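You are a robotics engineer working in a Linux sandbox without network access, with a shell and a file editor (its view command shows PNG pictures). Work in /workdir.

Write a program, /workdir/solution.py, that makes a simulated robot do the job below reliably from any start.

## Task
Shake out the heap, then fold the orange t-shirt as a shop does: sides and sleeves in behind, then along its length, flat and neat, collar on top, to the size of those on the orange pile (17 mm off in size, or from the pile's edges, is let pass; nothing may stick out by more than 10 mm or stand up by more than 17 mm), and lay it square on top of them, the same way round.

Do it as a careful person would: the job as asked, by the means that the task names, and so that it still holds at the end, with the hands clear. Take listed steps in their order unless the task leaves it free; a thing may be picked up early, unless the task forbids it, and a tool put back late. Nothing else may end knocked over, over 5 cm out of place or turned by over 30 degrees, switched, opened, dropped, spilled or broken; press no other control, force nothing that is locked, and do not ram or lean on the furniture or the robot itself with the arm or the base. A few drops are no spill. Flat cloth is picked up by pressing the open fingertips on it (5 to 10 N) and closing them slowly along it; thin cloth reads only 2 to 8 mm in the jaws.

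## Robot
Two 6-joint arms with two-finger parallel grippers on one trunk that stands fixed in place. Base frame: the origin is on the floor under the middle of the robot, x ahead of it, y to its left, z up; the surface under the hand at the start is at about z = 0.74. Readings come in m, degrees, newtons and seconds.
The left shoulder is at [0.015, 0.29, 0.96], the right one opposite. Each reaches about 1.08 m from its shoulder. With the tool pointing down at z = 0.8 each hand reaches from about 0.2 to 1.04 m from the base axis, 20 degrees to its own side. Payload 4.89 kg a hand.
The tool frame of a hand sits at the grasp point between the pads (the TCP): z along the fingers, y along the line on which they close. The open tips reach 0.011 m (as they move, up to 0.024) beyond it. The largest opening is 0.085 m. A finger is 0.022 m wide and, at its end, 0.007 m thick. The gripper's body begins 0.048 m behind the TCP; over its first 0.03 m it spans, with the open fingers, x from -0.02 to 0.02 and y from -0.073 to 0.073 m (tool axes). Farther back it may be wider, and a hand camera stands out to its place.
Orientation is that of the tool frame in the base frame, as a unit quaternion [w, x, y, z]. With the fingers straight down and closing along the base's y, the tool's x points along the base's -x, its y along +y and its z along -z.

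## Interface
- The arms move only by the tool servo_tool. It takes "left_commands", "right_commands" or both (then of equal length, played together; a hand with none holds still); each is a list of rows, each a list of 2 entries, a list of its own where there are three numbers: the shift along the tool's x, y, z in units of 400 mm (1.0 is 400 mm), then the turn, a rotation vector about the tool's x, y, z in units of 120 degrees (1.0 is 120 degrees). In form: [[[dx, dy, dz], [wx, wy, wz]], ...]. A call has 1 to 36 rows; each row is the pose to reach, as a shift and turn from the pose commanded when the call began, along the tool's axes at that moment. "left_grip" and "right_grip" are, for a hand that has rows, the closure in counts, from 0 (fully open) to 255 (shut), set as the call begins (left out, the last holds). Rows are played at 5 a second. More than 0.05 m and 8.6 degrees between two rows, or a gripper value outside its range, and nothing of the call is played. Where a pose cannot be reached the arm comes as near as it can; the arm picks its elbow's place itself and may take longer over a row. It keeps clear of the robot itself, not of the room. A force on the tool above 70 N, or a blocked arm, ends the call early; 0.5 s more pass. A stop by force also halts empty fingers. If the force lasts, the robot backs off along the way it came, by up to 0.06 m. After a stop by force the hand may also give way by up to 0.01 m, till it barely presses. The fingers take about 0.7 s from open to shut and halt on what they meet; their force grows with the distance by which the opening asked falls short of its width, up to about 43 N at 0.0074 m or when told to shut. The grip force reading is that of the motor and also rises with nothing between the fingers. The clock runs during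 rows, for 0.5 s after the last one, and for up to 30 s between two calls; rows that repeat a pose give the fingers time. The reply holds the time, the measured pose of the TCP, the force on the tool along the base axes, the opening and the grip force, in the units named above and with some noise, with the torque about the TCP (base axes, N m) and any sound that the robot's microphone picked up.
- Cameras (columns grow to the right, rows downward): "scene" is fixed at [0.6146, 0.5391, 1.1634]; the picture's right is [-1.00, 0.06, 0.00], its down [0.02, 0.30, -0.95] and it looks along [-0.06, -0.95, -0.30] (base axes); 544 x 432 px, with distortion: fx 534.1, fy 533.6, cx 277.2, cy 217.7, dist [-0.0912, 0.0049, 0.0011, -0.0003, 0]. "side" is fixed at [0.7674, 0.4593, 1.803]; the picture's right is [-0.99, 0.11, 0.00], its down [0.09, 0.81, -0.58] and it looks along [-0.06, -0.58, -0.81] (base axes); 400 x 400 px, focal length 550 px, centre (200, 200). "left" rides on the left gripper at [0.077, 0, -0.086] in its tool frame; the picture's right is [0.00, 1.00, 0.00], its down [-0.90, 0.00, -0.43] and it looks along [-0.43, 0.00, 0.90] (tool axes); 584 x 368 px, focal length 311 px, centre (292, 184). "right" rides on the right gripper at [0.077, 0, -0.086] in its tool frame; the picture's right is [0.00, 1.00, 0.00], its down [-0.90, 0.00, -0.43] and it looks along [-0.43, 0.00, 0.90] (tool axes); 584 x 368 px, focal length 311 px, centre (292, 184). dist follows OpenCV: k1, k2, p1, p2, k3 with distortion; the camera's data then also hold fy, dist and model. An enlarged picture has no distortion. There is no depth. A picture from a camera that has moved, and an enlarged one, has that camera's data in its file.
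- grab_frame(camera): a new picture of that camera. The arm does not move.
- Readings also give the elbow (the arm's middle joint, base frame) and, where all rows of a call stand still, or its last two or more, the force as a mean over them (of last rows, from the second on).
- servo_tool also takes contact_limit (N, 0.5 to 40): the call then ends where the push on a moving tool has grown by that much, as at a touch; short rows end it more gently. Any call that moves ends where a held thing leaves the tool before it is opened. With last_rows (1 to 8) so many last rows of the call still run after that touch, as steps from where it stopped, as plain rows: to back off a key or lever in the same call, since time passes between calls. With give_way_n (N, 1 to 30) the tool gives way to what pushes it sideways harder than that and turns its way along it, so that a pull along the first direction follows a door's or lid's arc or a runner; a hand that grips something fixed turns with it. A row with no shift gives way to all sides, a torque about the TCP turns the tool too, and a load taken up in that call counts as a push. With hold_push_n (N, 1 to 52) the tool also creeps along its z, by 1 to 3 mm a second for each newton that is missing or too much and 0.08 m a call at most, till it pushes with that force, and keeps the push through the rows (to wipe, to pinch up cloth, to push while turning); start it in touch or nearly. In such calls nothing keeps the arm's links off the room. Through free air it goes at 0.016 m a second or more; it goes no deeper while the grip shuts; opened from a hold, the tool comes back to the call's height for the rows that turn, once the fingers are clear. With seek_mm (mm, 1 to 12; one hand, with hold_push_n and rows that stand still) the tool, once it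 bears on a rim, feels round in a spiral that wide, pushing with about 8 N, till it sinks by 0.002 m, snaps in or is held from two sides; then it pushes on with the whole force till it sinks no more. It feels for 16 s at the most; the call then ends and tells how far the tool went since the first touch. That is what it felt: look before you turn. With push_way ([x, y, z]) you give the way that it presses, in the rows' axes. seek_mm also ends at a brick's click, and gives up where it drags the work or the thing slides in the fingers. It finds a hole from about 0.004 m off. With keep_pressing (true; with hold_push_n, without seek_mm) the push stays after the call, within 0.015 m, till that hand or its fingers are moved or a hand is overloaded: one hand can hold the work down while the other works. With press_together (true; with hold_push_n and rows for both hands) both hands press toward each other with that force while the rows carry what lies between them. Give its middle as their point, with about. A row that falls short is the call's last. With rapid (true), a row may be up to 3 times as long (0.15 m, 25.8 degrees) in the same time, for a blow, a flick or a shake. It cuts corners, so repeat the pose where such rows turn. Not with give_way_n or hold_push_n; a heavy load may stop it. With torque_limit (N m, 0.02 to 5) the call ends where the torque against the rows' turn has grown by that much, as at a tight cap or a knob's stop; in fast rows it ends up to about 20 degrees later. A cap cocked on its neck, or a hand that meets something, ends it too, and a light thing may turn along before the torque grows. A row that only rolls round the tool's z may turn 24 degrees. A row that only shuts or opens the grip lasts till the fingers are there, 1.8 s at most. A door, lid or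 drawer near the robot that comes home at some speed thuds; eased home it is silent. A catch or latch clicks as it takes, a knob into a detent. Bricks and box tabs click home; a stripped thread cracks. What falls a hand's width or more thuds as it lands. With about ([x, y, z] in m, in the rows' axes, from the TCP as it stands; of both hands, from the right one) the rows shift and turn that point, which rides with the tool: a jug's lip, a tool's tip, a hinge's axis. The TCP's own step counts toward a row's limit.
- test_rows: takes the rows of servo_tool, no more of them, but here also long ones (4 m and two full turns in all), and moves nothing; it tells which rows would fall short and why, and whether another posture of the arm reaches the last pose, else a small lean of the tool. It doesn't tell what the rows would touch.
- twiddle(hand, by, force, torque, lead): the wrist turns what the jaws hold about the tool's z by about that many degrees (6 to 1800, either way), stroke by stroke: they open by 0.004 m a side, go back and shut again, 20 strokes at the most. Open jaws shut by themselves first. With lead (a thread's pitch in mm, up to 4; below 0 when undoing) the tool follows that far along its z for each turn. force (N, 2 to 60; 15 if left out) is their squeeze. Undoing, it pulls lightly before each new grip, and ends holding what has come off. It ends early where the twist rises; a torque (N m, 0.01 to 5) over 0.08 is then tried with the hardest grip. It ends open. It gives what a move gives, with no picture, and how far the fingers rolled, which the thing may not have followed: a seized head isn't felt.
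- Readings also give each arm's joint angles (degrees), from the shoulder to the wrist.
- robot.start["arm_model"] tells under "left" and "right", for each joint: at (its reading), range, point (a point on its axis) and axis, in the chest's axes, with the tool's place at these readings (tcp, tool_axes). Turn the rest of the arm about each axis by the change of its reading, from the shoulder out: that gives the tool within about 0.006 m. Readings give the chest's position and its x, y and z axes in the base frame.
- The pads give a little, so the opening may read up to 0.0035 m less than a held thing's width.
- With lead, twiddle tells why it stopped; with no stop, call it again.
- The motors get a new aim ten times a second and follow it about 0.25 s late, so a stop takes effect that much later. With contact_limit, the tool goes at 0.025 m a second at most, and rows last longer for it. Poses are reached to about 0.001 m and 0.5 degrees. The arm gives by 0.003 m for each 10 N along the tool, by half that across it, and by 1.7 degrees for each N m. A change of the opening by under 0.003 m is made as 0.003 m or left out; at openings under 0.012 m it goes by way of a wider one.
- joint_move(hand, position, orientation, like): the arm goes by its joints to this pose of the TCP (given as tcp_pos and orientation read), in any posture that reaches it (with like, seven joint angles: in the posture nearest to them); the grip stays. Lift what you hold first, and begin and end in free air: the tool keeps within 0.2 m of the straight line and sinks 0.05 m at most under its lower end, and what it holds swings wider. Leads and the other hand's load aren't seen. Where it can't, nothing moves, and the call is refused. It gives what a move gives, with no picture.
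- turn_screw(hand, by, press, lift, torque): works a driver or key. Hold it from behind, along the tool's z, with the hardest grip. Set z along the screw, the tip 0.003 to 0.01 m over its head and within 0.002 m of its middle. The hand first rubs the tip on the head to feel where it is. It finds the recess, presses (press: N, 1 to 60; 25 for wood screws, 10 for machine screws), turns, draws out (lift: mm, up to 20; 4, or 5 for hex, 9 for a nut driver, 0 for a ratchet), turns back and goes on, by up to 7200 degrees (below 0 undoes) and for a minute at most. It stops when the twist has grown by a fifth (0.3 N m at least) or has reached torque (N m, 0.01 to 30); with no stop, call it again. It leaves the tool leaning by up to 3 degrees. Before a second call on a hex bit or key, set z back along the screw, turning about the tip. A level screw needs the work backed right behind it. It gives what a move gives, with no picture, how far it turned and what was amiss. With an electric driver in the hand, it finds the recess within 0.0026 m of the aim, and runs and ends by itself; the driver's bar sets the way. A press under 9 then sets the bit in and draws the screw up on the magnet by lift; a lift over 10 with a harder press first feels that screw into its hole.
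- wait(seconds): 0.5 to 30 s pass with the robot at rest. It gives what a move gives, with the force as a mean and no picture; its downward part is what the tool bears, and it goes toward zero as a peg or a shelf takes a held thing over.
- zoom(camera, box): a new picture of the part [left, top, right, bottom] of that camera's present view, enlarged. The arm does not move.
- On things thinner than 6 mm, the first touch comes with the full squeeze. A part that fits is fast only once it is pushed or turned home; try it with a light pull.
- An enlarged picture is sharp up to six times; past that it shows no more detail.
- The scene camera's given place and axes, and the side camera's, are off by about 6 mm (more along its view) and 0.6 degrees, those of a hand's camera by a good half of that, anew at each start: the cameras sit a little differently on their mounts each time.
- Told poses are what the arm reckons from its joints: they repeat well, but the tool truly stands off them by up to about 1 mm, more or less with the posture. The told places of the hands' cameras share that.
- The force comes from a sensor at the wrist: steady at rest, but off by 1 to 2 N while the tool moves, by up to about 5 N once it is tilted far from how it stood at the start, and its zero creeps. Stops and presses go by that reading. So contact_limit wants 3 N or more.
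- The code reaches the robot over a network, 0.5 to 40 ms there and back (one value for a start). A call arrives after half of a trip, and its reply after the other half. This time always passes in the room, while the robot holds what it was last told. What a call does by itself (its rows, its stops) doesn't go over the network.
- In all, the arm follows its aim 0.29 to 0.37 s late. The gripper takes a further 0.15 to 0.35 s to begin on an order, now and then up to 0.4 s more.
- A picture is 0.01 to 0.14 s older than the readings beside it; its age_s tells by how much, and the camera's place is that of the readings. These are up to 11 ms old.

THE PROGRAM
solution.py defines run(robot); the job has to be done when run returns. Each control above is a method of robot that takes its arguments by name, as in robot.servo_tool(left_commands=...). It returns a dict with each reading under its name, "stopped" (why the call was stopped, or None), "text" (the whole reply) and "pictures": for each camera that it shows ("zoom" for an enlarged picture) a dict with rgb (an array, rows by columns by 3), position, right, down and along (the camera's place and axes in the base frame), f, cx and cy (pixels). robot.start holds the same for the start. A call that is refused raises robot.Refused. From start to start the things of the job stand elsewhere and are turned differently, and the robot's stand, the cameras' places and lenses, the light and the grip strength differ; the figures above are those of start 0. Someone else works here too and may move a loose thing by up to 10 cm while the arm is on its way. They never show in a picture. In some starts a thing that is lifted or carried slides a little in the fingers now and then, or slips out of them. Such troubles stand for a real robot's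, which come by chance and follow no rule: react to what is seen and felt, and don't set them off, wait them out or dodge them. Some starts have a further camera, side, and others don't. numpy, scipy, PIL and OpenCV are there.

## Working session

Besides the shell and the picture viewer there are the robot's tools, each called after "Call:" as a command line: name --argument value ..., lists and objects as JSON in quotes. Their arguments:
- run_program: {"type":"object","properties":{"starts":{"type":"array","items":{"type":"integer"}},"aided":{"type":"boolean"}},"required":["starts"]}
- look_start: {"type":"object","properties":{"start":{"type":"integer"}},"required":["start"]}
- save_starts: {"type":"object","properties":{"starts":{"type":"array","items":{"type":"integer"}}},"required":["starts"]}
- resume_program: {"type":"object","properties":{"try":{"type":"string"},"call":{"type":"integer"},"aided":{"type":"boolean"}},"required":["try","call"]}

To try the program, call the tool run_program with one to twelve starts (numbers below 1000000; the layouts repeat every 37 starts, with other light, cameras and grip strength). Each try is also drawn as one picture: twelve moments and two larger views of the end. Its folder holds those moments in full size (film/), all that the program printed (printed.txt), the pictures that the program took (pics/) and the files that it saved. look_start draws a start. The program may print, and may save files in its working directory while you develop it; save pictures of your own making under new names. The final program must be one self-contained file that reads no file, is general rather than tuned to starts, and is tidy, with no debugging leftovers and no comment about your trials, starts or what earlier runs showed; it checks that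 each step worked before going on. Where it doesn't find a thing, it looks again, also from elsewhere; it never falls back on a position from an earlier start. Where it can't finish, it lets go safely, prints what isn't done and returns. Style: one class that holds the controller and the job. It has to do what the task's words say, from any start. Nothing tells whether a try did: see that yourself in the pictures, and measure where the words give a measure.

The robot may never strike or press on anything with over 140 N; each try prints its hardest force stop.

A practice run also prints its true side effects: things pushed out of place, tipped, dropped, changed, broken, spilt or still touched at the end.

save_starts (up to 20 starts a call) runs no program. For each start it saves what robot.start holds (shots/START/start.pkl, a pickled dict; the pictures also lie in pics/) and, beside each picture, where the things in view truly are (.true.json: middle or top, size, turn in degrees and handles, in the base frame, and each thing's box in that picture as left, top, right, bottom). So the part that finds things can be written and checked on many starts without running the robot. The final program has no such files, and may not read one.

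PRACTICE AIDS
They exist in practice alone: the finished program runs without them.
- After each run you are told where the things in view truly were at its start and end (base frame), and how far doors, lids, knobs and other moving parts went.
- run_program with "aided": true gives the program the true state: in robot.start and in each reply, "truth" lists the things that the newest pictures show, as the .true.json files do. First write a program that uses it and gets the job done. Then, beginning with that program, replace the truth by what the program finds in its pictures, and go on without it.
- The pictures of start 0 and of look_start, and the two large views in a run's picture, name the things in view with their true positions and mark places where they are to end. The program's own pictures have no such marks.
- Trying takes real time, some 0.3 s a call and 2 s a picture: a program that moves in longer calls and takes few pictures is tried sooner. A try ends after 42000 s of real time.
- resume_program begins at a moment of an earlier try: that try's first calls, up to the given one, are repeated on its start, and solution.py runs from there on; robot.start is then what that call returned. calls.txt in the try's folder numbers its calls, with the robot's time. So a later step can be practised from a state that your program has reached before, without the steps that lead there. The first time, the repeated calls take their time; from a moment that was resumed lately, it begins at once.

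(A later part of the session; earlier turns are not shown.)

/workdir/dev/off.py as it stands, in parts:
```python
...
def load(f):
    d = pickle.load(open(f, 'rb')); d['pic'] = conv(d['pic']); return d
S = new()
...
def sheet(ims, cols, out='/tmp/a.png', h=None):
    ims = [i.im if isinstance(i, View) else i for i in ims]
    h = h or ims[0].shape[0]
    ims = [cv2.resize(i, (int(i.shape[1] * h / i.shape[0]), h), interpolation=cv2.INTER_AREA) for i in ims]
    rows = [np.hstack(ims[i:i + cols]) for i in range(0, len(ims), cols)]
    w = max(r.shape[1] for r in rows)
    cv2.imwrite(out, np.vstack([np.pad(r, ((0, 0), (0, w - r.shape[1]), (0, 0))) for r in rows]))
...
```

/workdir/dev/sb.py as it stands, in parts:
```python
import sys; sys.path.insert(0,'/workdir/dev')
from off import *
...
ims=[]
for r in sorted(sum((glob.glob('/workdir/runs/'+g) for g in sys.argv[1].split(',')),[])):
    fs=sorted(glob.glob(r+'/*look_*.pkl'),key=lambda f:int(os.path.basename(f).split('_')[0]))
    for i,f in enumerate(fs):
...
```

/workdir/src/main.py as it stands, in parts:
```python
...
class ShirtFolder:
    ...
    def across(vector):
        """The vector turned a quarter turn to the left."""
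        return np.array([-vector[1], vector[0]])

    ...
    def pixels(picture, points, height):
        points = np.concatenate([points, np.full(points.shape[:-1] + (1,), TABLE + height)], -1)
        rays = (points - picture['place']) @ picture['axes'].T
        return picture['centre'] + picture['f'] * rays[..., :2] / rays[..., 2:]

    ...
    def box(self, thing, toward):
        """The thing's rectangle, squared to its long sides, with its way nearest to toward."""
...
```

View /tmp/a.png

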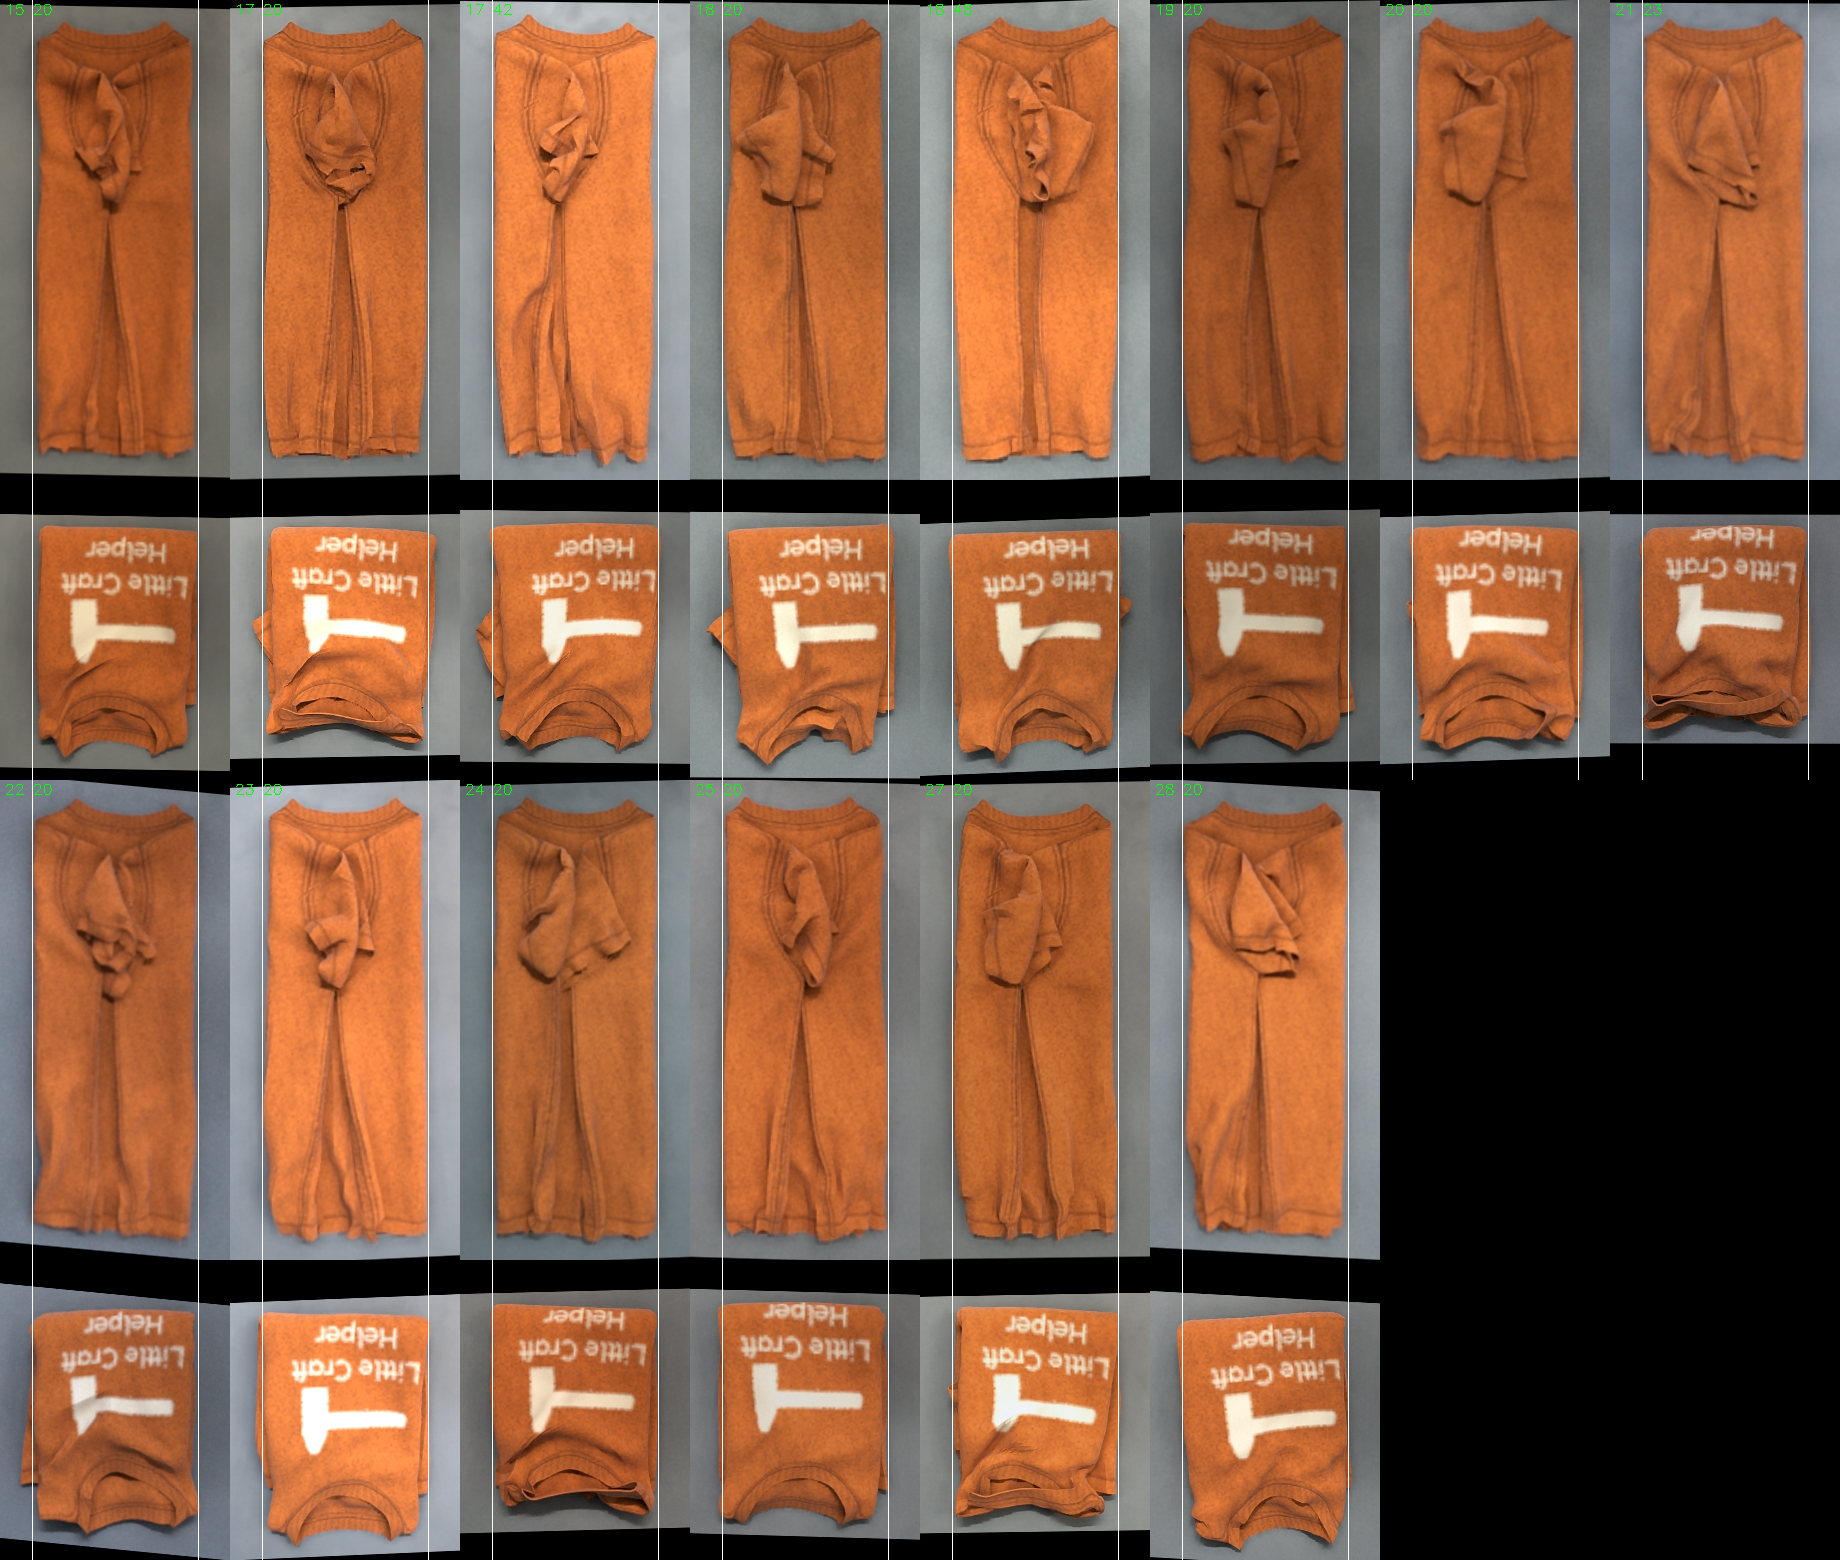

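```bash
cd /workdir; cat src/x2.py src/x3.py src/x4.py; ls runs | tr '\n' ' '; echo; for r in runs/0*; do grep -H -o -m1 '0.003 + [0-9.]* \* turn + [0-9.]* \* radius.*' $r/solution.py 2>/dev/null; done | awk -F'[_:]' '!s[$1]++'; grep -n 'saved\|fold_in_half' runs/015_start17/log.txt | cut -c1-260 | sed -n 14,40p; ls -la --time-style=full-iso runs/015_start17/log.txt runs/015_start17/01_wall.pkl
```

```text
VAR = {3: ('side', 0.012), 4: ('side', 0.03), 16: ('side', 0.012), 26: ('side', 0.03), 30: ('diag', 0.02), 32: ('diag', 0.02)}.get(START, ('side', 0.02))
class X(Dev):
    hem_drop = VAR[1]
    def hem_pinch(s, shirt, end, inward, up):
        if VAR[0] == 'side': return super().hem_pinch(shirt, end, inward, up)
        d = s.unit(inward + up)
        return s.pose(s.rim(shirt['outline'], end, -d) + 0.02 * d, 0.003, d)
    def let_go(s, *a):
        lay = any(f.function == 'lay_on_pile' for f in inspect.stack(0))
        if lay: s.snap('scene')
        super().let_go(*a)
        if lay: s.snap('scene')
    def fold_in_half(s, strip):
        s.heights('left', strip['centre'] + 0.12 * strip['way'], 0.02, 0.12)
        b = super().fold_in_half(strip)
        if b: s.heights('left', b['centre'], 0.025, 0.14)
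        return b
def run(robot):
    s = X(robot); s.run(); log('pile', brief(s.pile), brief(s.camera_turn))
    if s.pile and np.linalg.norm(np.array([t for t in s.robot.truth if t['name'] == 'orange t-shirt'][0]['centre'][:2]) - s.pile['centre']) < 0.1:
        P = s.pile
        s.look('right', P['middle'], P['top'] + 0.38, P['top'] + 0.02, lambda t: True); s.snap('scene')
        pts, H, _ = s.heights('right', P['centre'], P['top'] + 0.02, 0.14)
        own = (pts - P['centre']) @ np.array([P['way'], s.across(P['way'])]).T
        H = np.where((np.abs(own[..., 0]) < 0.09) & (np.abs(own[..., 1]) < 0.075), median_filter(H, 9), 0)
        for _ in range(4):
            i = np.unravel_index(H.argmax(), H.shape); p, h = pts[i], H[i]
            H = np.where(np.linalg.norm(pts - p, axis=2) < 0.05, 0, H)
            pose = s.leaned('right', s.pose(p, h + 0.02)); log('pat', own[i].round(3), h)
            s.travel({'right': pose + [0, 0, 0.02, 0, 0, 0]}, 0.012)
            s.move({'right': pose - [0, 0, 0.03, 0, 0, 0]}, speed=0.015, rest=3, hold_push_n=12)
            s.move({'right': pose + [0, 0, 0.02, 0, 0, 0]}, speed=0.02)
        s.heights('right', P['centre'], P['top'] + 0.02, 0.14); s.snap('scene')
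PATIENCE = 600
SPREAD = {40: 0.016, 41: 0.022, 45: 0.016, 53: 0.022, 67: 0.016, 69: 0.022}.get(START, SPREAD)
MODE = {40: 'relay', 41: 'strip', 53: 'refold', 67: 'drop', 69: 'slip'}.get(START)
class X(Dev):
    once = True
    def fire(s, mode):
        if MODE == mode and s.once: s.once = False; log('FORCED', mode); return True
    def carry(s, *w, **k):
        lay = any(f.function == 'move_bundle' for f in inspect.stack(0))
        if lay and k.get('speed') == 0.025:
            s.snap('scene'); s.snap('side')
            if s.fire('drop'): s.let_go(); return False
        return super().carry(*w, **k)
    def shake(s):
        if s.fire('slip'): s.play([s.here(['left'])] * 4, opening=0.05); return False
        return super().shake()
    def fold_sides(s, *a):
        r = super().fold_sides(*a); return None if r and s.fire('strip') else r
    def pat_flat(s, stack):
        r = super().pat_flat(stack); s.look_at_stack()
        return False if s.fire('relay') or s.fire('refold') else r
    def look_at_bundle(s):
        r = super().look_at_bundle()
        if MODE == 'refold' and s.once is False: s.once = None; return None
        return r
def run(robot):
    s = X(robot); s.run(); log('pile', brief(s.pile), brief(s.camera_turn)); s.snap('scene')
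PATIENCE = 640
MODE = {77: 'relay', 104: 'drop', 90: 'offset'}.get(START)
class X(Dev):
    once = True
    def fire(s, mode):
        if MODE == mode and s.once: s.once = False; log('FORCED', mode); return True
    def carry(s, *w, **k):
        lay = any(f.function == 'move_bundle' for f in inspect.stack(0))
        if lay and k.get('speed') == 0.025:
            s.snap('scene')
            if s.fire('drop'): s.move(w[0], speed=0.025); s.let_go(['right']); return False
        return super().carry(*w, **k)
    def move_bundle(s, bundle, centre, collar, base):
        if s.fire('offset'): centre = centre + [-0.03, 0.04]
        return super().move_bundle(bundle, centre, collar, base)
    def pat(s, *a):
        super().pat(*a); s.picture('right'); log('pat', [(t['centre'], t.get('top_z')) for t in s.robot.truth])
    def pat_flat(s):
        return False if s.fire('relay') else super().pat_flat()
def run(robot):
    s = X(robot); s.run(); log('pile', brief(s.pile), brief(s.camera_turn)); s.snap('scene')
002_start1 004_start0 005_start1 005_start10 005_start13 005_start2 005_start26 005_start3 005_start4 005_start5 005_start6 005_start7 005_start8 005_start9 006_start0 006_start111 006_start148 006_start185 006_start37 006_start74 007_start0 007_start111 007_start148 007_start185 007_start37 007_start74 008_start0 008_start111 008_start148 008_start185 008_start37 008_start74 009_start0 009_start111 009_start148 009_start185 009_start37 009_start74 010_start185 011_start1 011_start13 011_start2 011_start29 011_start31 011_start7 012_start16 012_start26 012_start3 012_start30 012_start32 012_start4 013_start40 013_start41 013_start45 013_start53 013_start67 013_start69 014_start104 014_start50 014_start51 014_start77 014_start82 014_start90 015_start15 015_start17 015_start18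 015_start19 015_start20 015_start21 015_start22 015_start23 015_start24 015_start25 015_start27 015_start28 016_start33 016_start34 016_start35 016_start36 016_start54 016_start55 
runs/011_start1/solution.py:0.003 + 0.004 * turn + 0.75 * radius * np.sin(turn), up, -3 * turn * up)
runs/012_start16/solution.py:0.003 + 0.004 * turn + 0.75 * radius * np.sin(turn), up, -3 * turn * up)
runs/013_start40/solution.py:0.003 + 0.004 * turn + 0.75 * radius * np.sin(turn), up, -3 * turn * up)
runs/014_start104/solution.py:0.003 + 0.004 * turn + 0.75 * radius * np.sin(turn), up, -3 * turn * up)
runs/015_start15/solution.py:0.003 + 0.004 * turn + 0.75 * radius * np.sin(turn), up, -3 * turn * up)
runs/016_start33/solution.py:0.003 + 0.004 * turn + 0.75 * radius * np.sin(turn), down, -3 * turn * down)
75:saved 14_look_foldsides call 80 [([[0.801, 0.054, 0.758], [0.803, -0.102, 0.746], [0.5, -0.112, 0.741], [0.498, 0.033, 0.752]], [0.382, 0.045, 0.742], 0.69, 0.771)]
79:saved 15_hover call 82 [([[0.801, 0.054, 0.758], [0.803, -0.102, 0.746], [0.5, -0.112, 0.741], [0.498, 0.033, 0.752]], [0.382, 0.045, 0.742], 0.69, 0.771)]
80:saved 16_hover call 83 [([[0.801, 0.054, 0.758], [0.803, -0.102, 0.746], [0.5, -0.112, 0.741], [0.498, 0.033, 0.752]], [0.382, 0.045, 0.742], 0.69, 0.771)]
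91:saved 17_look_foldsides call 93 [([[0.807, 0.045, 0.757], [0.805, 0.007, 0.758], [0.509, 0.015, 0.776], [0.504, 0.028, 0.751]], [0.387, 0.036, 0.742], 0.45, 0.788)]
96:#94 [fold_in_half>fold>pinch>travel] t=137.6 real=3260 l [0.405, 0.103, 0.878] o0.0464 F[0.6, -0.1, 0.1] r [0.402, -0.024, 0.877] o0.0461 F[-0.3, -0.5, -0.3] 
97:saved 18_hover call 95 [([[0.807, 0.045, 0.757], [0.805, 0.007, 0.758], [0.509, 0.015, 0.776], [0.504, 0.028, 0.751]], [0.387, 0.036, 0.742], 0.45, 0.788)]
98:saved 19_hover call 96 [([[0.807, 0.045, 0.757], [0.805, 0.007, 0.758], [0.509, 0.015, 0.776], [0.504, 0.028, 0.751]], [0.387, 0.036, 0.742], 0.45, 0.788)]
99:#97 [fold_in_half>fold>pinch] t=138.8 real=3266 l [0.404, 0.103, 0.818] o0.0464 F[0.4, -0.5, 0.3] r [0.399, -0.025, 0.818] o0.0461 F[-0.5, -0.3, 0.0] 
100:#98 [fold_in_half>fold>pinch] t=139.6 real=3290 l [0.404, 0.104, 0.782] o0.0464 F[0.4, -0.6, 0.5] r [0.4, -0.025, 0.782] o0.0461 F[-0.4, -0.6, 0.4] 
101:#99 [fold_in_half>fold>pinch] t=140.8 real=3364 l [0.406, 0.103, 0.765] o0.0468 F[0.6, 1.1, 6.7] r [0.401, -0.024, 0.765] o0.0464 F[-0.3, -1.1, 7.1] 
102:#100 [fold_in_half>fold>pinch] t=144.3 real=3636 l [0.405, 0.103, 0.769] o0.0043 F[0.4, -1.4, 7.8] r [0.4, -0.024, 0.768] o0.0036 F[-0.1, -0.2, 7.4] 
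104:#101 [fold_in_half>fold>carry] t=148.7 real=3940 l [0.79, 0.1, 0.778] o0.0043 F[0.2, -0.4, 6.2] r [0.79, -0.03, 0.778] o0.0036 F[-0.1, 0.2, 3.2] 
105:#102 [fold_in_half>fold>let_go] t=151.1 real=4075 l [0.791, 0.1, 0.779] o0.0265 F[0.0, -0.5, 0.9] r [0.79, -0.03, 0.778] o0.0256 F[0.0, 0.2, 1.0] 
106:#103 [fold_in_half>fold>let_go] t=152.8 real=4128 l [0.794, 0.1, 0.883] o0.0504 F[0.3, -0.2, 0.4] r [0.796, -0.029, 0.888] o0.0504 F[-0.2, 0.1, 0.0] 
109:saved 20_look_lookatbundle call 106 [([[0.786, 0.046, 0.75], [0.782, 0.018, 0.752], [0.709, -0.055, 0.742], [0.71, 0.052, 0.75]], [0.784, 0.026, 0.775], 0.24, 0.784)]
113:saved 21_look_openout call 109 [([[0.786, 0.046, 0.75], [0.782, 0.018, 0.752], [0.709, -0.055, 0.742], [0.71, 0.052, 0.75]], [0.784, 0.026, 0.775], 0.24, 0.784)]
117:saved 22_hover call 111 [([[0.786, 0.046, 0.75], [0.782, 0.018, 0.752], [0.709, -0.055, 0.742], [0.71, 0.052, 0.75]], [0.784, 0.026, 0.775], 0.24, 0.784)]
118:saved 23_hover call 112 [([[0.786, 0.046, 0.75], [0.782, 0.018, 0.752], [0.709, -0.055, 0.742], [0.71, 0.052, 0.75]], [0.784, 0.026, 0.775], 0.24, 0.784)]
133:saved 24_look_openout call 127 [([[0.543, 0.194, 0.752], [0.621, 0.199, 0.742], [0.534, -0.097, 0.741], [0.553, 0.133, 0.754]], [0.44, -0.07, 0.761], 0.46, 0.78)]
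138:saved 25_hover call 129 [([[0.543, 0.194, 0.752], [0.621, 0.199, 0.742], [0.534, -0.097, 0.741], [0.553, 0.133, 0.754]], [0.44, -0.07, 0.761], 0.46, 0.78)]
139:saved 26_hover call 130 [([[0.543, 0.194, 0.752], [0.621, 0.199, 0.742], [0.534, -0.097, 0.741], [0.553, 0.133, 0.754]], [0.44, -0.07, 0.761], 0.46, 0.78)]
153:saved 27_look_openout call 144 [([[0.533, 0.277, 0.742], [0.816, 0.215, 0.742], [0.839, -0.115, 0.741], [0.371, -0.028, 0.749]], [0.596, -0.156, 0.742], 0.94, 0.758)]
158:saved 28_hover call 146 [([[0.533, 0.277, 0.742], [0.816, 0.215, 0.742], [0.839, -0.115, 0.741], [0.371, -0.028, 0.749]], [0.596, -0.156, 0.742], 0.94, 0.758)]
159:saved 29_hover call 147 [([[0.533, 0.277, 0.742], [0.816, 0.215, 0.742], [0.839, -0.115, 0.741], [0.371, -0.028, 0.749]], [0.596, -0.156, 0.742], 0.94, 0.758)]
172:saved 30_look_openout call 159 [([[0.806, 0.184, 0.744], [0.811, -0.114, 0.742], [0.52, -0.136, 0.741], [0.512, 0.183, 0.741]], [0.405, 0.004, 0.742], 0.88, 0.772)]
177:saved 31_hover call 161 [([[0.806, 0.184, 0.744], [0.811, -0.114, 0.742], [0.52, -0.136, 0.741], [0.512, 0.183, 0.741]], [0.405, 0.004, 0.742], 0.88, 0.772)]
178:saved 32_hover call 162 [([[0.806, 0.184, 0.744], [0.811, -0.114, 0.742], [0.52, -0.136, 0.741], [0.512, 0.183, 0.741]], [0.405, 0.004, 0.742], 0.88, 0.772)]
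-rw-r--r-- 1 agent agent 672747 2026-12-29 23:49:50.018959205 +0000 runs/015_start17/01_wall.pkl
-rw-r--r-- 1 agent agent  43435 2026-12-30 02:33:04.099119980 +0000 runs/015_start17/log.txt
```

```bash
cd /workdir; grep -n 'fold_side' runs/015_start17/log.txt | cut -c1-250 | head -50; nproc; free -g
```

```text
62:#68 [fold_sides>fold_side>fold>pinch>travel] t=101.4 real=2496 l [0.78, 0.182, 0.877] o0.0419 F[0.0, 0.0, -0.2] r [0.5, 0.23, 0.875] o0.0425 F[-0.4, -0.7, 0.5] 
65:#71 [fold_sides>fold_side>fold>pinch] t=102.5 real=2501 l [0.779, 0.182, 0.819] o0.0419 F[0.1, -0.7, 0.3] r [0.499, 0.231, 0.819] o0.0425 F[-0.2, -0.2, 0.2] 
66:#72 [fold_sides>fold_side>fold>pinch] t=103.4 real=2514 l [0.779, 0.182, 0.782] o0.0419 F[0.5, -0.8, 0.3] r [0.5, 0.231, 0.782] o0.0425 F[-0.4, 0.0, 0.0] 
67:#73 [fold_sides>fold_side>fold>pinch] t=104.6 real=2568 l [0.779, 0.183, 0.764] o0.0425 F[-0.4, -0.5, 8.1] r [0.499, 0.232, 0.766] o0.0428 F[-2.3, -1.3, 11.1] 
68:#74 [fold_sides>fold_side>fold>pinch] t=106.7 real=2660 l [0.78, 0.182, 0.766] o0.0032 F[-1.0, -2.3, 7.6] r [0.5, 0.231, 0.768] o0.0032 F[0.4, -0.4, 7.0] 
70:#75 [fold_sides>fold_side>fold>carry] t=109.9 real=2788 l [0.779, 0.068, 0.771] o0.0032 F[1.0, 0.1, 1.4] r [0.5, 0.016, 0.778] o0.0032 F[-1.0, 0.4, 0.3] 
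71:#76 [fold_sides>fold_side>fold>let_go] t=111.3 real=2830 l [0.779, 0.068, 0.772] o0.0259 F[0.8, -0.1, 0.7] r [0.5, 0.016, 0.778] o0.0265 F[-0.7, 0.4, 0.0] 
72:#77 [fold_sides>fold_side>fold>let_go] t=113.0 real=2863 l [0.78, 0.058, 0.878] o0.0500 F[0.7, -0.3, 0.8] r [0.5, 0.005, 0.886] o0.0504 F[-0.5, 0.4, -0.5] 
74:#78 [fold_sides>look_at_shirt>look>look>view>travel] t=116.0 real=2872 l [0.545, 0.042, 1.22] o0.0851 F[0.7, -0.3, 0.4] r [0.469, -0.33, 1.065] o0.0851 F[-0.3, 0.1, -0.1] 
78:#81 [fold_sides>fold_side>fold>pinch>travel] t=119.6 real=2883 l [0.783, -0.09, 0.878] o0.0419 F[0.1, -0.6, 0.2] r [0.519, -0.147, 0.878] o0.0425 F[0.0, -0.4, -0.3] 
81:#84 [fold_sides>fold_side>fold>pinch] t=120.8 real=2888 l [0.782, -0.091, 0.819] o0.0419 F[0.5, -0.2, 0.2] r [0.518, -0.148, 0.818] o0.0425 F[-0.5, -0.1, 0.1] 
82:#85 [fold_sides>fold_side>fold>pinch] t=121.6 real=2898 l [0.782, -0.091, 0.783] o0.0419 F[0.9, -0.5, 0.6] r [0.518, -0.147, 0.782] o0.0425 F[-0.3, -0.2, 0.1] 
83:#86 [fold_sides>fold_side>fold>pinch] t=122.8 real=2937 l [0.782, -0.091, 0.764] o0.0425 F[-0.8, -0.6, 7.5] r [0.519, -0.146, 0.766] o0.0432 F[-2.2, 0.3, 9.2] 
84:#87 [fold_sides>fold_side>fold>pinch] t=124.5 real=3006 l [0.783, -0.09, 0.766] o0.0029 F[0.2, 0.9, 8.5] r [0.52, -0.146, 0.768] o0.0032 F[-1.1, 1.2, 7.1] 
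86:#88 [fold_sides>fold_side>fold>carry] t=127.7 real=3146 l [0.782, 0.005, 0.773] o0.0023 F[-0.8, -0.2, 0.7] r [0.517, 0.064, 0.777] o0.0029 F[0.2, -1.4, 0.6] 
87:#89 [fold_sides>fold_side>fold>let_go] t=128.9 real=3200 l [0.782, 0.005, 0.772] o0.0265 F[-0.8, -0.4, 0.3] r [0.517, 0.064, 0.777] o0.0259 F[-0.1, -1.0, -0.2] 
88:#90 [fold_sides>fold_side>fold>let_go] t=130.6 real=3238 l [0.782, 0.015, 0.881] o0.0504 F[-0.2, -0.1, -0.4] r [0.518, 0.075, 0.885] o0.0500 F[0.2, -0.4, -0.2] 
90:#91 [fold_sides>look_at_shirt>look>look>view>travel] t=133.6 real=3247 l [0.549, -0.016, 1.22] o0.0851 F[0.1, -0.6, 0.3] r [0.471, -0.33, 1.067] o0.0848 F[-0.2, 0.1, -0.3] 
94:= fold_sides {'area': 0.0679, 'middle': [0.5983, 0.0364], 'height': 0.004, 'print area': 0.0, 'emblem': [0.5825, 0.0407], 'emblem area': 0.3534, 'centre': [0.5954, 0.0364], 'way': [-0.9999, 0.0163], 'length': 0.4421, 'width': 0.164, 'body width': 
195:#175 [fold_sides>fold_side>fold>pinch>travel] t=269.4 real=7047 l [0.789, 0.17, 0.877] o0.0419 F[0.5, -0.2, 0.4] r [0.512, 0.221, 0.878] o0.0419 F[0.0, -0.3, -0.1] 
198:#178 [fold_sides>fold_side>fold>pinch] t=270.5 real=7051 l [0.79, 0.17, 0.818] o0.0419 F[0.6, -0.7, 0.6] r [0.513, 0.22, 0.818] o0.0419 F[-0.4, 0.0, 0.4] 
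199:#179 [fold_sides>fold_side>fold>pinch] t=271.4 real=7057 l [0.79, 0.17, 0.781] o0.0419 F[-0.1, -0.4, 0.0] r [0.512, 0.22, 0.781] o0.0419 F[-0.4, -0.1, 0.0] 
200:#180 [fold_sides>fold_side>fold>pinch] t=272.6 real=7077 l [0.79, 0.171, 0.764] o0.0425 F[-1.9, -0.5, 9.6] r [0.512, 0.22, 0.766] o0.0428 F[-1.0, -0.5, 9.0] 
201:#181 [fold_sides>fold_side>fold>pinch] t=274.2 real=7115 l [0.791, 0.17, 0.766] o0.0029 F[0.2, -1.7, 7.3] r [0.512, 0.221, 0.768] o0.0032 F[0.5, -0.8, 7.1] 
203:#182 [fold_sides>fold_side>fold>carry] t=277.4 real=7198 l [0.79, 0.048, 0.772] o0.0029 F[0.7, 0.3, 2.0] r [0.514, -0.009, 0.778] o0.0032 F[-0.7, 1.0, 0.4] 
204:#183 [fold_sides>fold_side>fold>let_go] t=278.9 real=7229 l [0.79, 0.048, 0.772] o0.0259 F[0.6, 0.2, 1.3] r [0.514, -0.009, 0.778] o0.0259 F[-0.7, 0.7, -0.2] 
205:#184 [fold_sides>fold_side>fold>let_go] t=280.6 real=7252 l [0.791, 0.037, 0.88] o0.0500 F[0.6, -0.4, 0.1] r [0.514, -0.02, 0.886] o0.0504 F[-0.9, 0.2, 0.0] 
207:#185 [fold_sides>look_at_shirt>look>look>view>travel] t=283.7 real=7258 l [0.558, 0.031, 1.219] o0.0848 F[0.1, -0.5, 0.3] r [0.472, -0.33, 1.064] o0.0851 F[-0.1, 0.3, -0.1] 
208:#187 [fold_sides>look_at_shirt>look>look>view>travel] t=285.2 real=7263 l [0.566, -0.031, 1.22] o0.0848 F[0.4, -0.2, 0.0] r [0.47, -0.33, 1.065] o0.0851 F[-0.1, -0.1, 0.1] 
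212:#190 [fold_sides>fold_side>fold>pinch>travel] t=288.7 real=7274 l [0.79, -0.109, 0.879] o0.0425 F[0.2, 0.0, 0.2] r [0.484, -0.152, 0.878] o0.0425 F[-0.3, -0.1, 0.1] 
215:#193 [fold_sides>fold_side>fold>pinch] t=289.8 real=7278 l [0.79, -0.109, 0.818] o0.0425 F[0.3, -0.5, 0.5] r [0.486, -0.152, 0.818] o0.0425 F[-0.6, 0.1, 0.5] 
216:#194 [fold_sides>fold_side>fold>pinch] t=291.6 real=7300 l [0.789, -0.109, 0.782] o0.0425 F[0.0, -0.8, 0.2] r [0.485, -0.152, 0.782] o0.0425 F[-0.4, 0.2, 0.3] 
217:#195 [fold_sides>fold_side>fold>pinch] t=292.8 real=7322 l [0.79, -0.109, 0.764] o0.0428 F[-0.3, -0.5, 6.3] r [0.486, -0.151, 0.764] o0.0428 F[-1.4, 0.0, 7.6] 
218:#196 [fold_sides>fold_side>fold>pinch] t=294.4 real=7364 l [0.791, -0.108, 0.767] o0.0032 F[0.8, 0.9, 6.6] r [0.487, -0.152, 0.766] o0.0043 F[-0.5, 2.4, 7.3] 
220:#197 [fold_sides>fold_side>fold>carry] t=298.5 real=7474 l [0.786, -0.013, 0.771] o0.0032 F[-0.3, -0.3, 1.2] r [0.483, 0.019, 0.778] o0.0040 F[0.5, -1.2, 0.5] 
221:#198 [fold_sides>fold_side>fold>let_go] t=299.9 real=7504 l [0.786, -0.013, 0.771] o0.0259 F[0.3, -0.4, 2.8] r [0.483, 0.019, 0.778] o0.0259 F[0.5, -0.9, 0.1] 
222:#199 [fold_sides>fold_side>fold>let_go] t=301.6 real=7530 l [0.787, -0.002, 0.878] o0.0500 F[0.0, 0.7, -0.4] r [0.483, 0.029, 0.885] o0.0500 F[0.3, -0.6, -0.4] 
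224:#200 [fold_sides>look_at_shirt>look>look>view>travel] t=305.2 real=7539 l [0.47, 0.38, 1.065] o0.0851 F[1.2, 0.1, 0.1] r [0.565, -0.031, 1.221] o0.0851 F[0.1, 0.3, 0.0] 
228:= fold_sides {'area': 0.0668, 'middle': [0.6131, 0.0159], 'height': 0.004, 'print area': 0.0, 'emblem': [0.6006, 0.0168], 'emblem area': 0.3671, 'centre': [0.6136, 0.0171], 'way': [-0.9999, -0.0153], 'length': 0.4509, 'width': 0.1634, 'body width
2
               total        used        free      shared  buff/cache   available
Mem:               3           0           3           0           0           3
Swap:              0           0           0
```

```bash
cd /workdir; cat > dev/sl.py <<'E'
import sys; sys.path.insert(0,'/workdir/dev')
from off import *
import os
ims=[]
for r in sorted(sum((glob.glob('/workdir/runs/'+g) for g in sys.argv[1].split(',')),[])):
    fs=sorted(glob.glob(r+'/*look_*.pkl'),key=lambda f:int(os.path.basename(f).split('_')[0]))
    for i,f in enumerate(fs):
        if 'lookatbundle' not in f or 'foldsides' not in fs[i-1]: continue
        d0=load(fs[i-1]); b=S.box(d0['thing'],np.array([1.,0])); w=b['way']; A=np.array([w,S.across(w)]); k=0.0011
        col=[]
        for q in map(load,fs[i-3:i]):
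            W=np.stack(np.meshgrid(np.arange(-0.24,0.02,k),np.arange(-0.25,0.25,k),indexing='ij'),-1)@A+b['centre']
            col.append(cv2.remap(np.ascontiguousarray(q['pic']['rgb'][:,:,::-1]),(S.pixels(q['pic'],W,0.01)-0.5).astype(np.float32),None,cv2.INTER_LINEAR))
        im=np.hstack([col[0],col[1][:,:320],col[2][:,135:320]]); cv2.putText(im,os.path.basename(r)[9:]+' '+os.path.basename(f)[:2],(4,14),0,0.5,(0,255,0)); ims.append(im)
sheet(ims,2)
E
python3 dev/sl.py '015_*'
```

```text
(no output)
```

View /tmp/a.png

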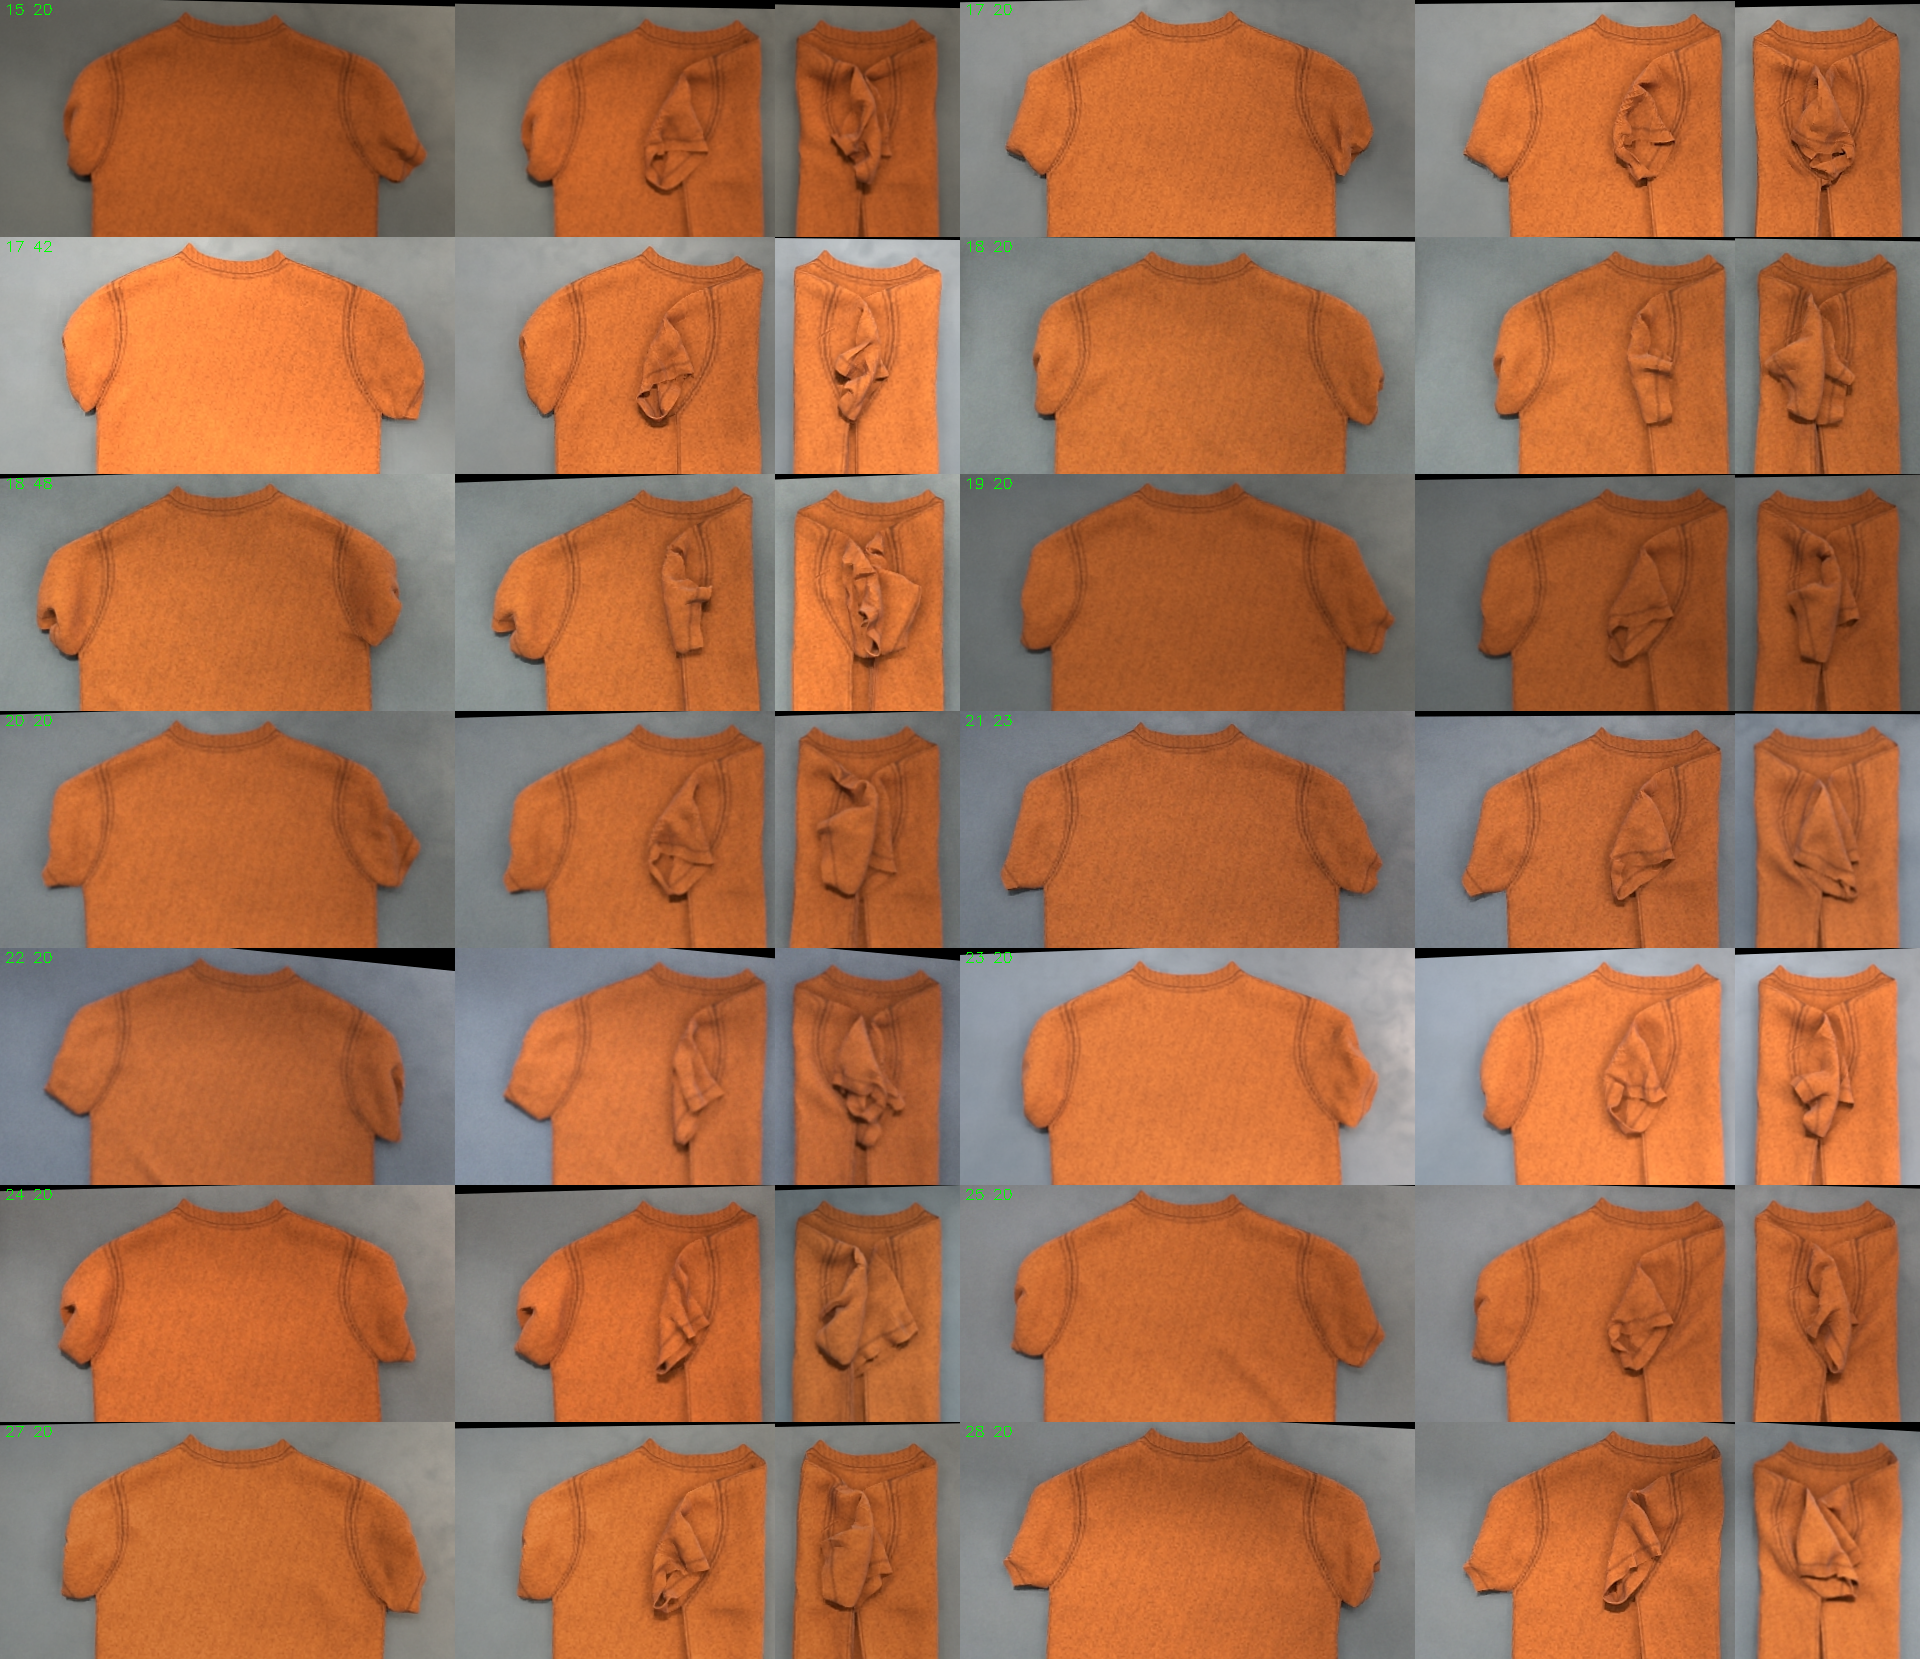

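```bash
cd /workdir; python3 - <<'E'
import sys; sys.path.insert(0,'/workdir/dev')
from off import *
d=load('runs/015_start15/28_look_putonpile.pkl')
for t in d['truth']: print(t)
E
cat runs/015_start15/printed.txt | tail -20; cat dev/hm.py; python3 dev/hm.py '015_*'
```

```text
{'name': 'orange t-shirt', 'centre': [0.506, -0.401, 0.795], 'corners': [[0.404, -0.318, 0.801], [0.404, -0.472, 0.793], [0.618, -0.487, 0.792], [0.615, -0.308, 0.786]], 'top_z': 0.815, 'own_corners': [[0.58, -0.374, 0.787], [0.582, -0.431, 0.789], [0.515, -0.469, 0.795], [0.518, -0.403, 0.793]], 'lies_open': 0.27, 'neck': [0.619, -0.393, 0.783]}
{'name': 'folded orange t-shirt', 'centre': [0.512, -0.4, 0.771], 'size': [0.189, 0.229, 0.021], 'yaw': -89.0, 'tilt': 0, 'foot_top_z': [0.761, 0.782]}
{'name': 'folded orange t-shirt', 'centre': [0.522, -0.396, 0.75], 'size': [0.189, 0.229, 0.021], 'yaw': -92.0, 'tilt': 0, 'foot_top_z': [0.738, 0.762]}
import sys; sys.path.insert(0,'/workdir/dev')
from off import *
import os
from scipy.ndimage import median_filter
ims=[]
for r in sorted(sum((glob.glob('/workdir/runs/'+g) for g in sys.argv[1].split(',')),[])):
    for f in sorted(glob.glob(r+'/*heights.pkl')):
        d=load(f); p,z=d['result']; P=d['pile']
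        if len(z)<100 or 'way' not in P: continue
        own=S.own(P,p); inner=(np.abs(own)<[.098,.06]).all(-1); rise=median_filter(z,11)-P['top']; q=np.percentile(rise[inner],[50,95,99])*1e3
        T=[round((t['top_z']-.782)*1e3) for t in tr(d)]
        im=cv2.applyColorMap(np.clip((rise+0.0)*255/0.06,0,255).astype(np.uint8),cv2.COLORMAP_JET); im[~inner]=im[~inner]*0.6
        im=cv2.resize(im,(230,230),interpolation=0); cv2.putText(im,os.path.basename(r)[2:].replace('start','')+' '+os.path.basename(f)[:2],(3,14),0,0.5,(255,255,255)); cv2.putText(im,'%.0f %.0f %.0f true %s'%(*q,T),(3,224),0,0.5,(255,255,255)); ims.append(im)
sheet(ims,8)
```

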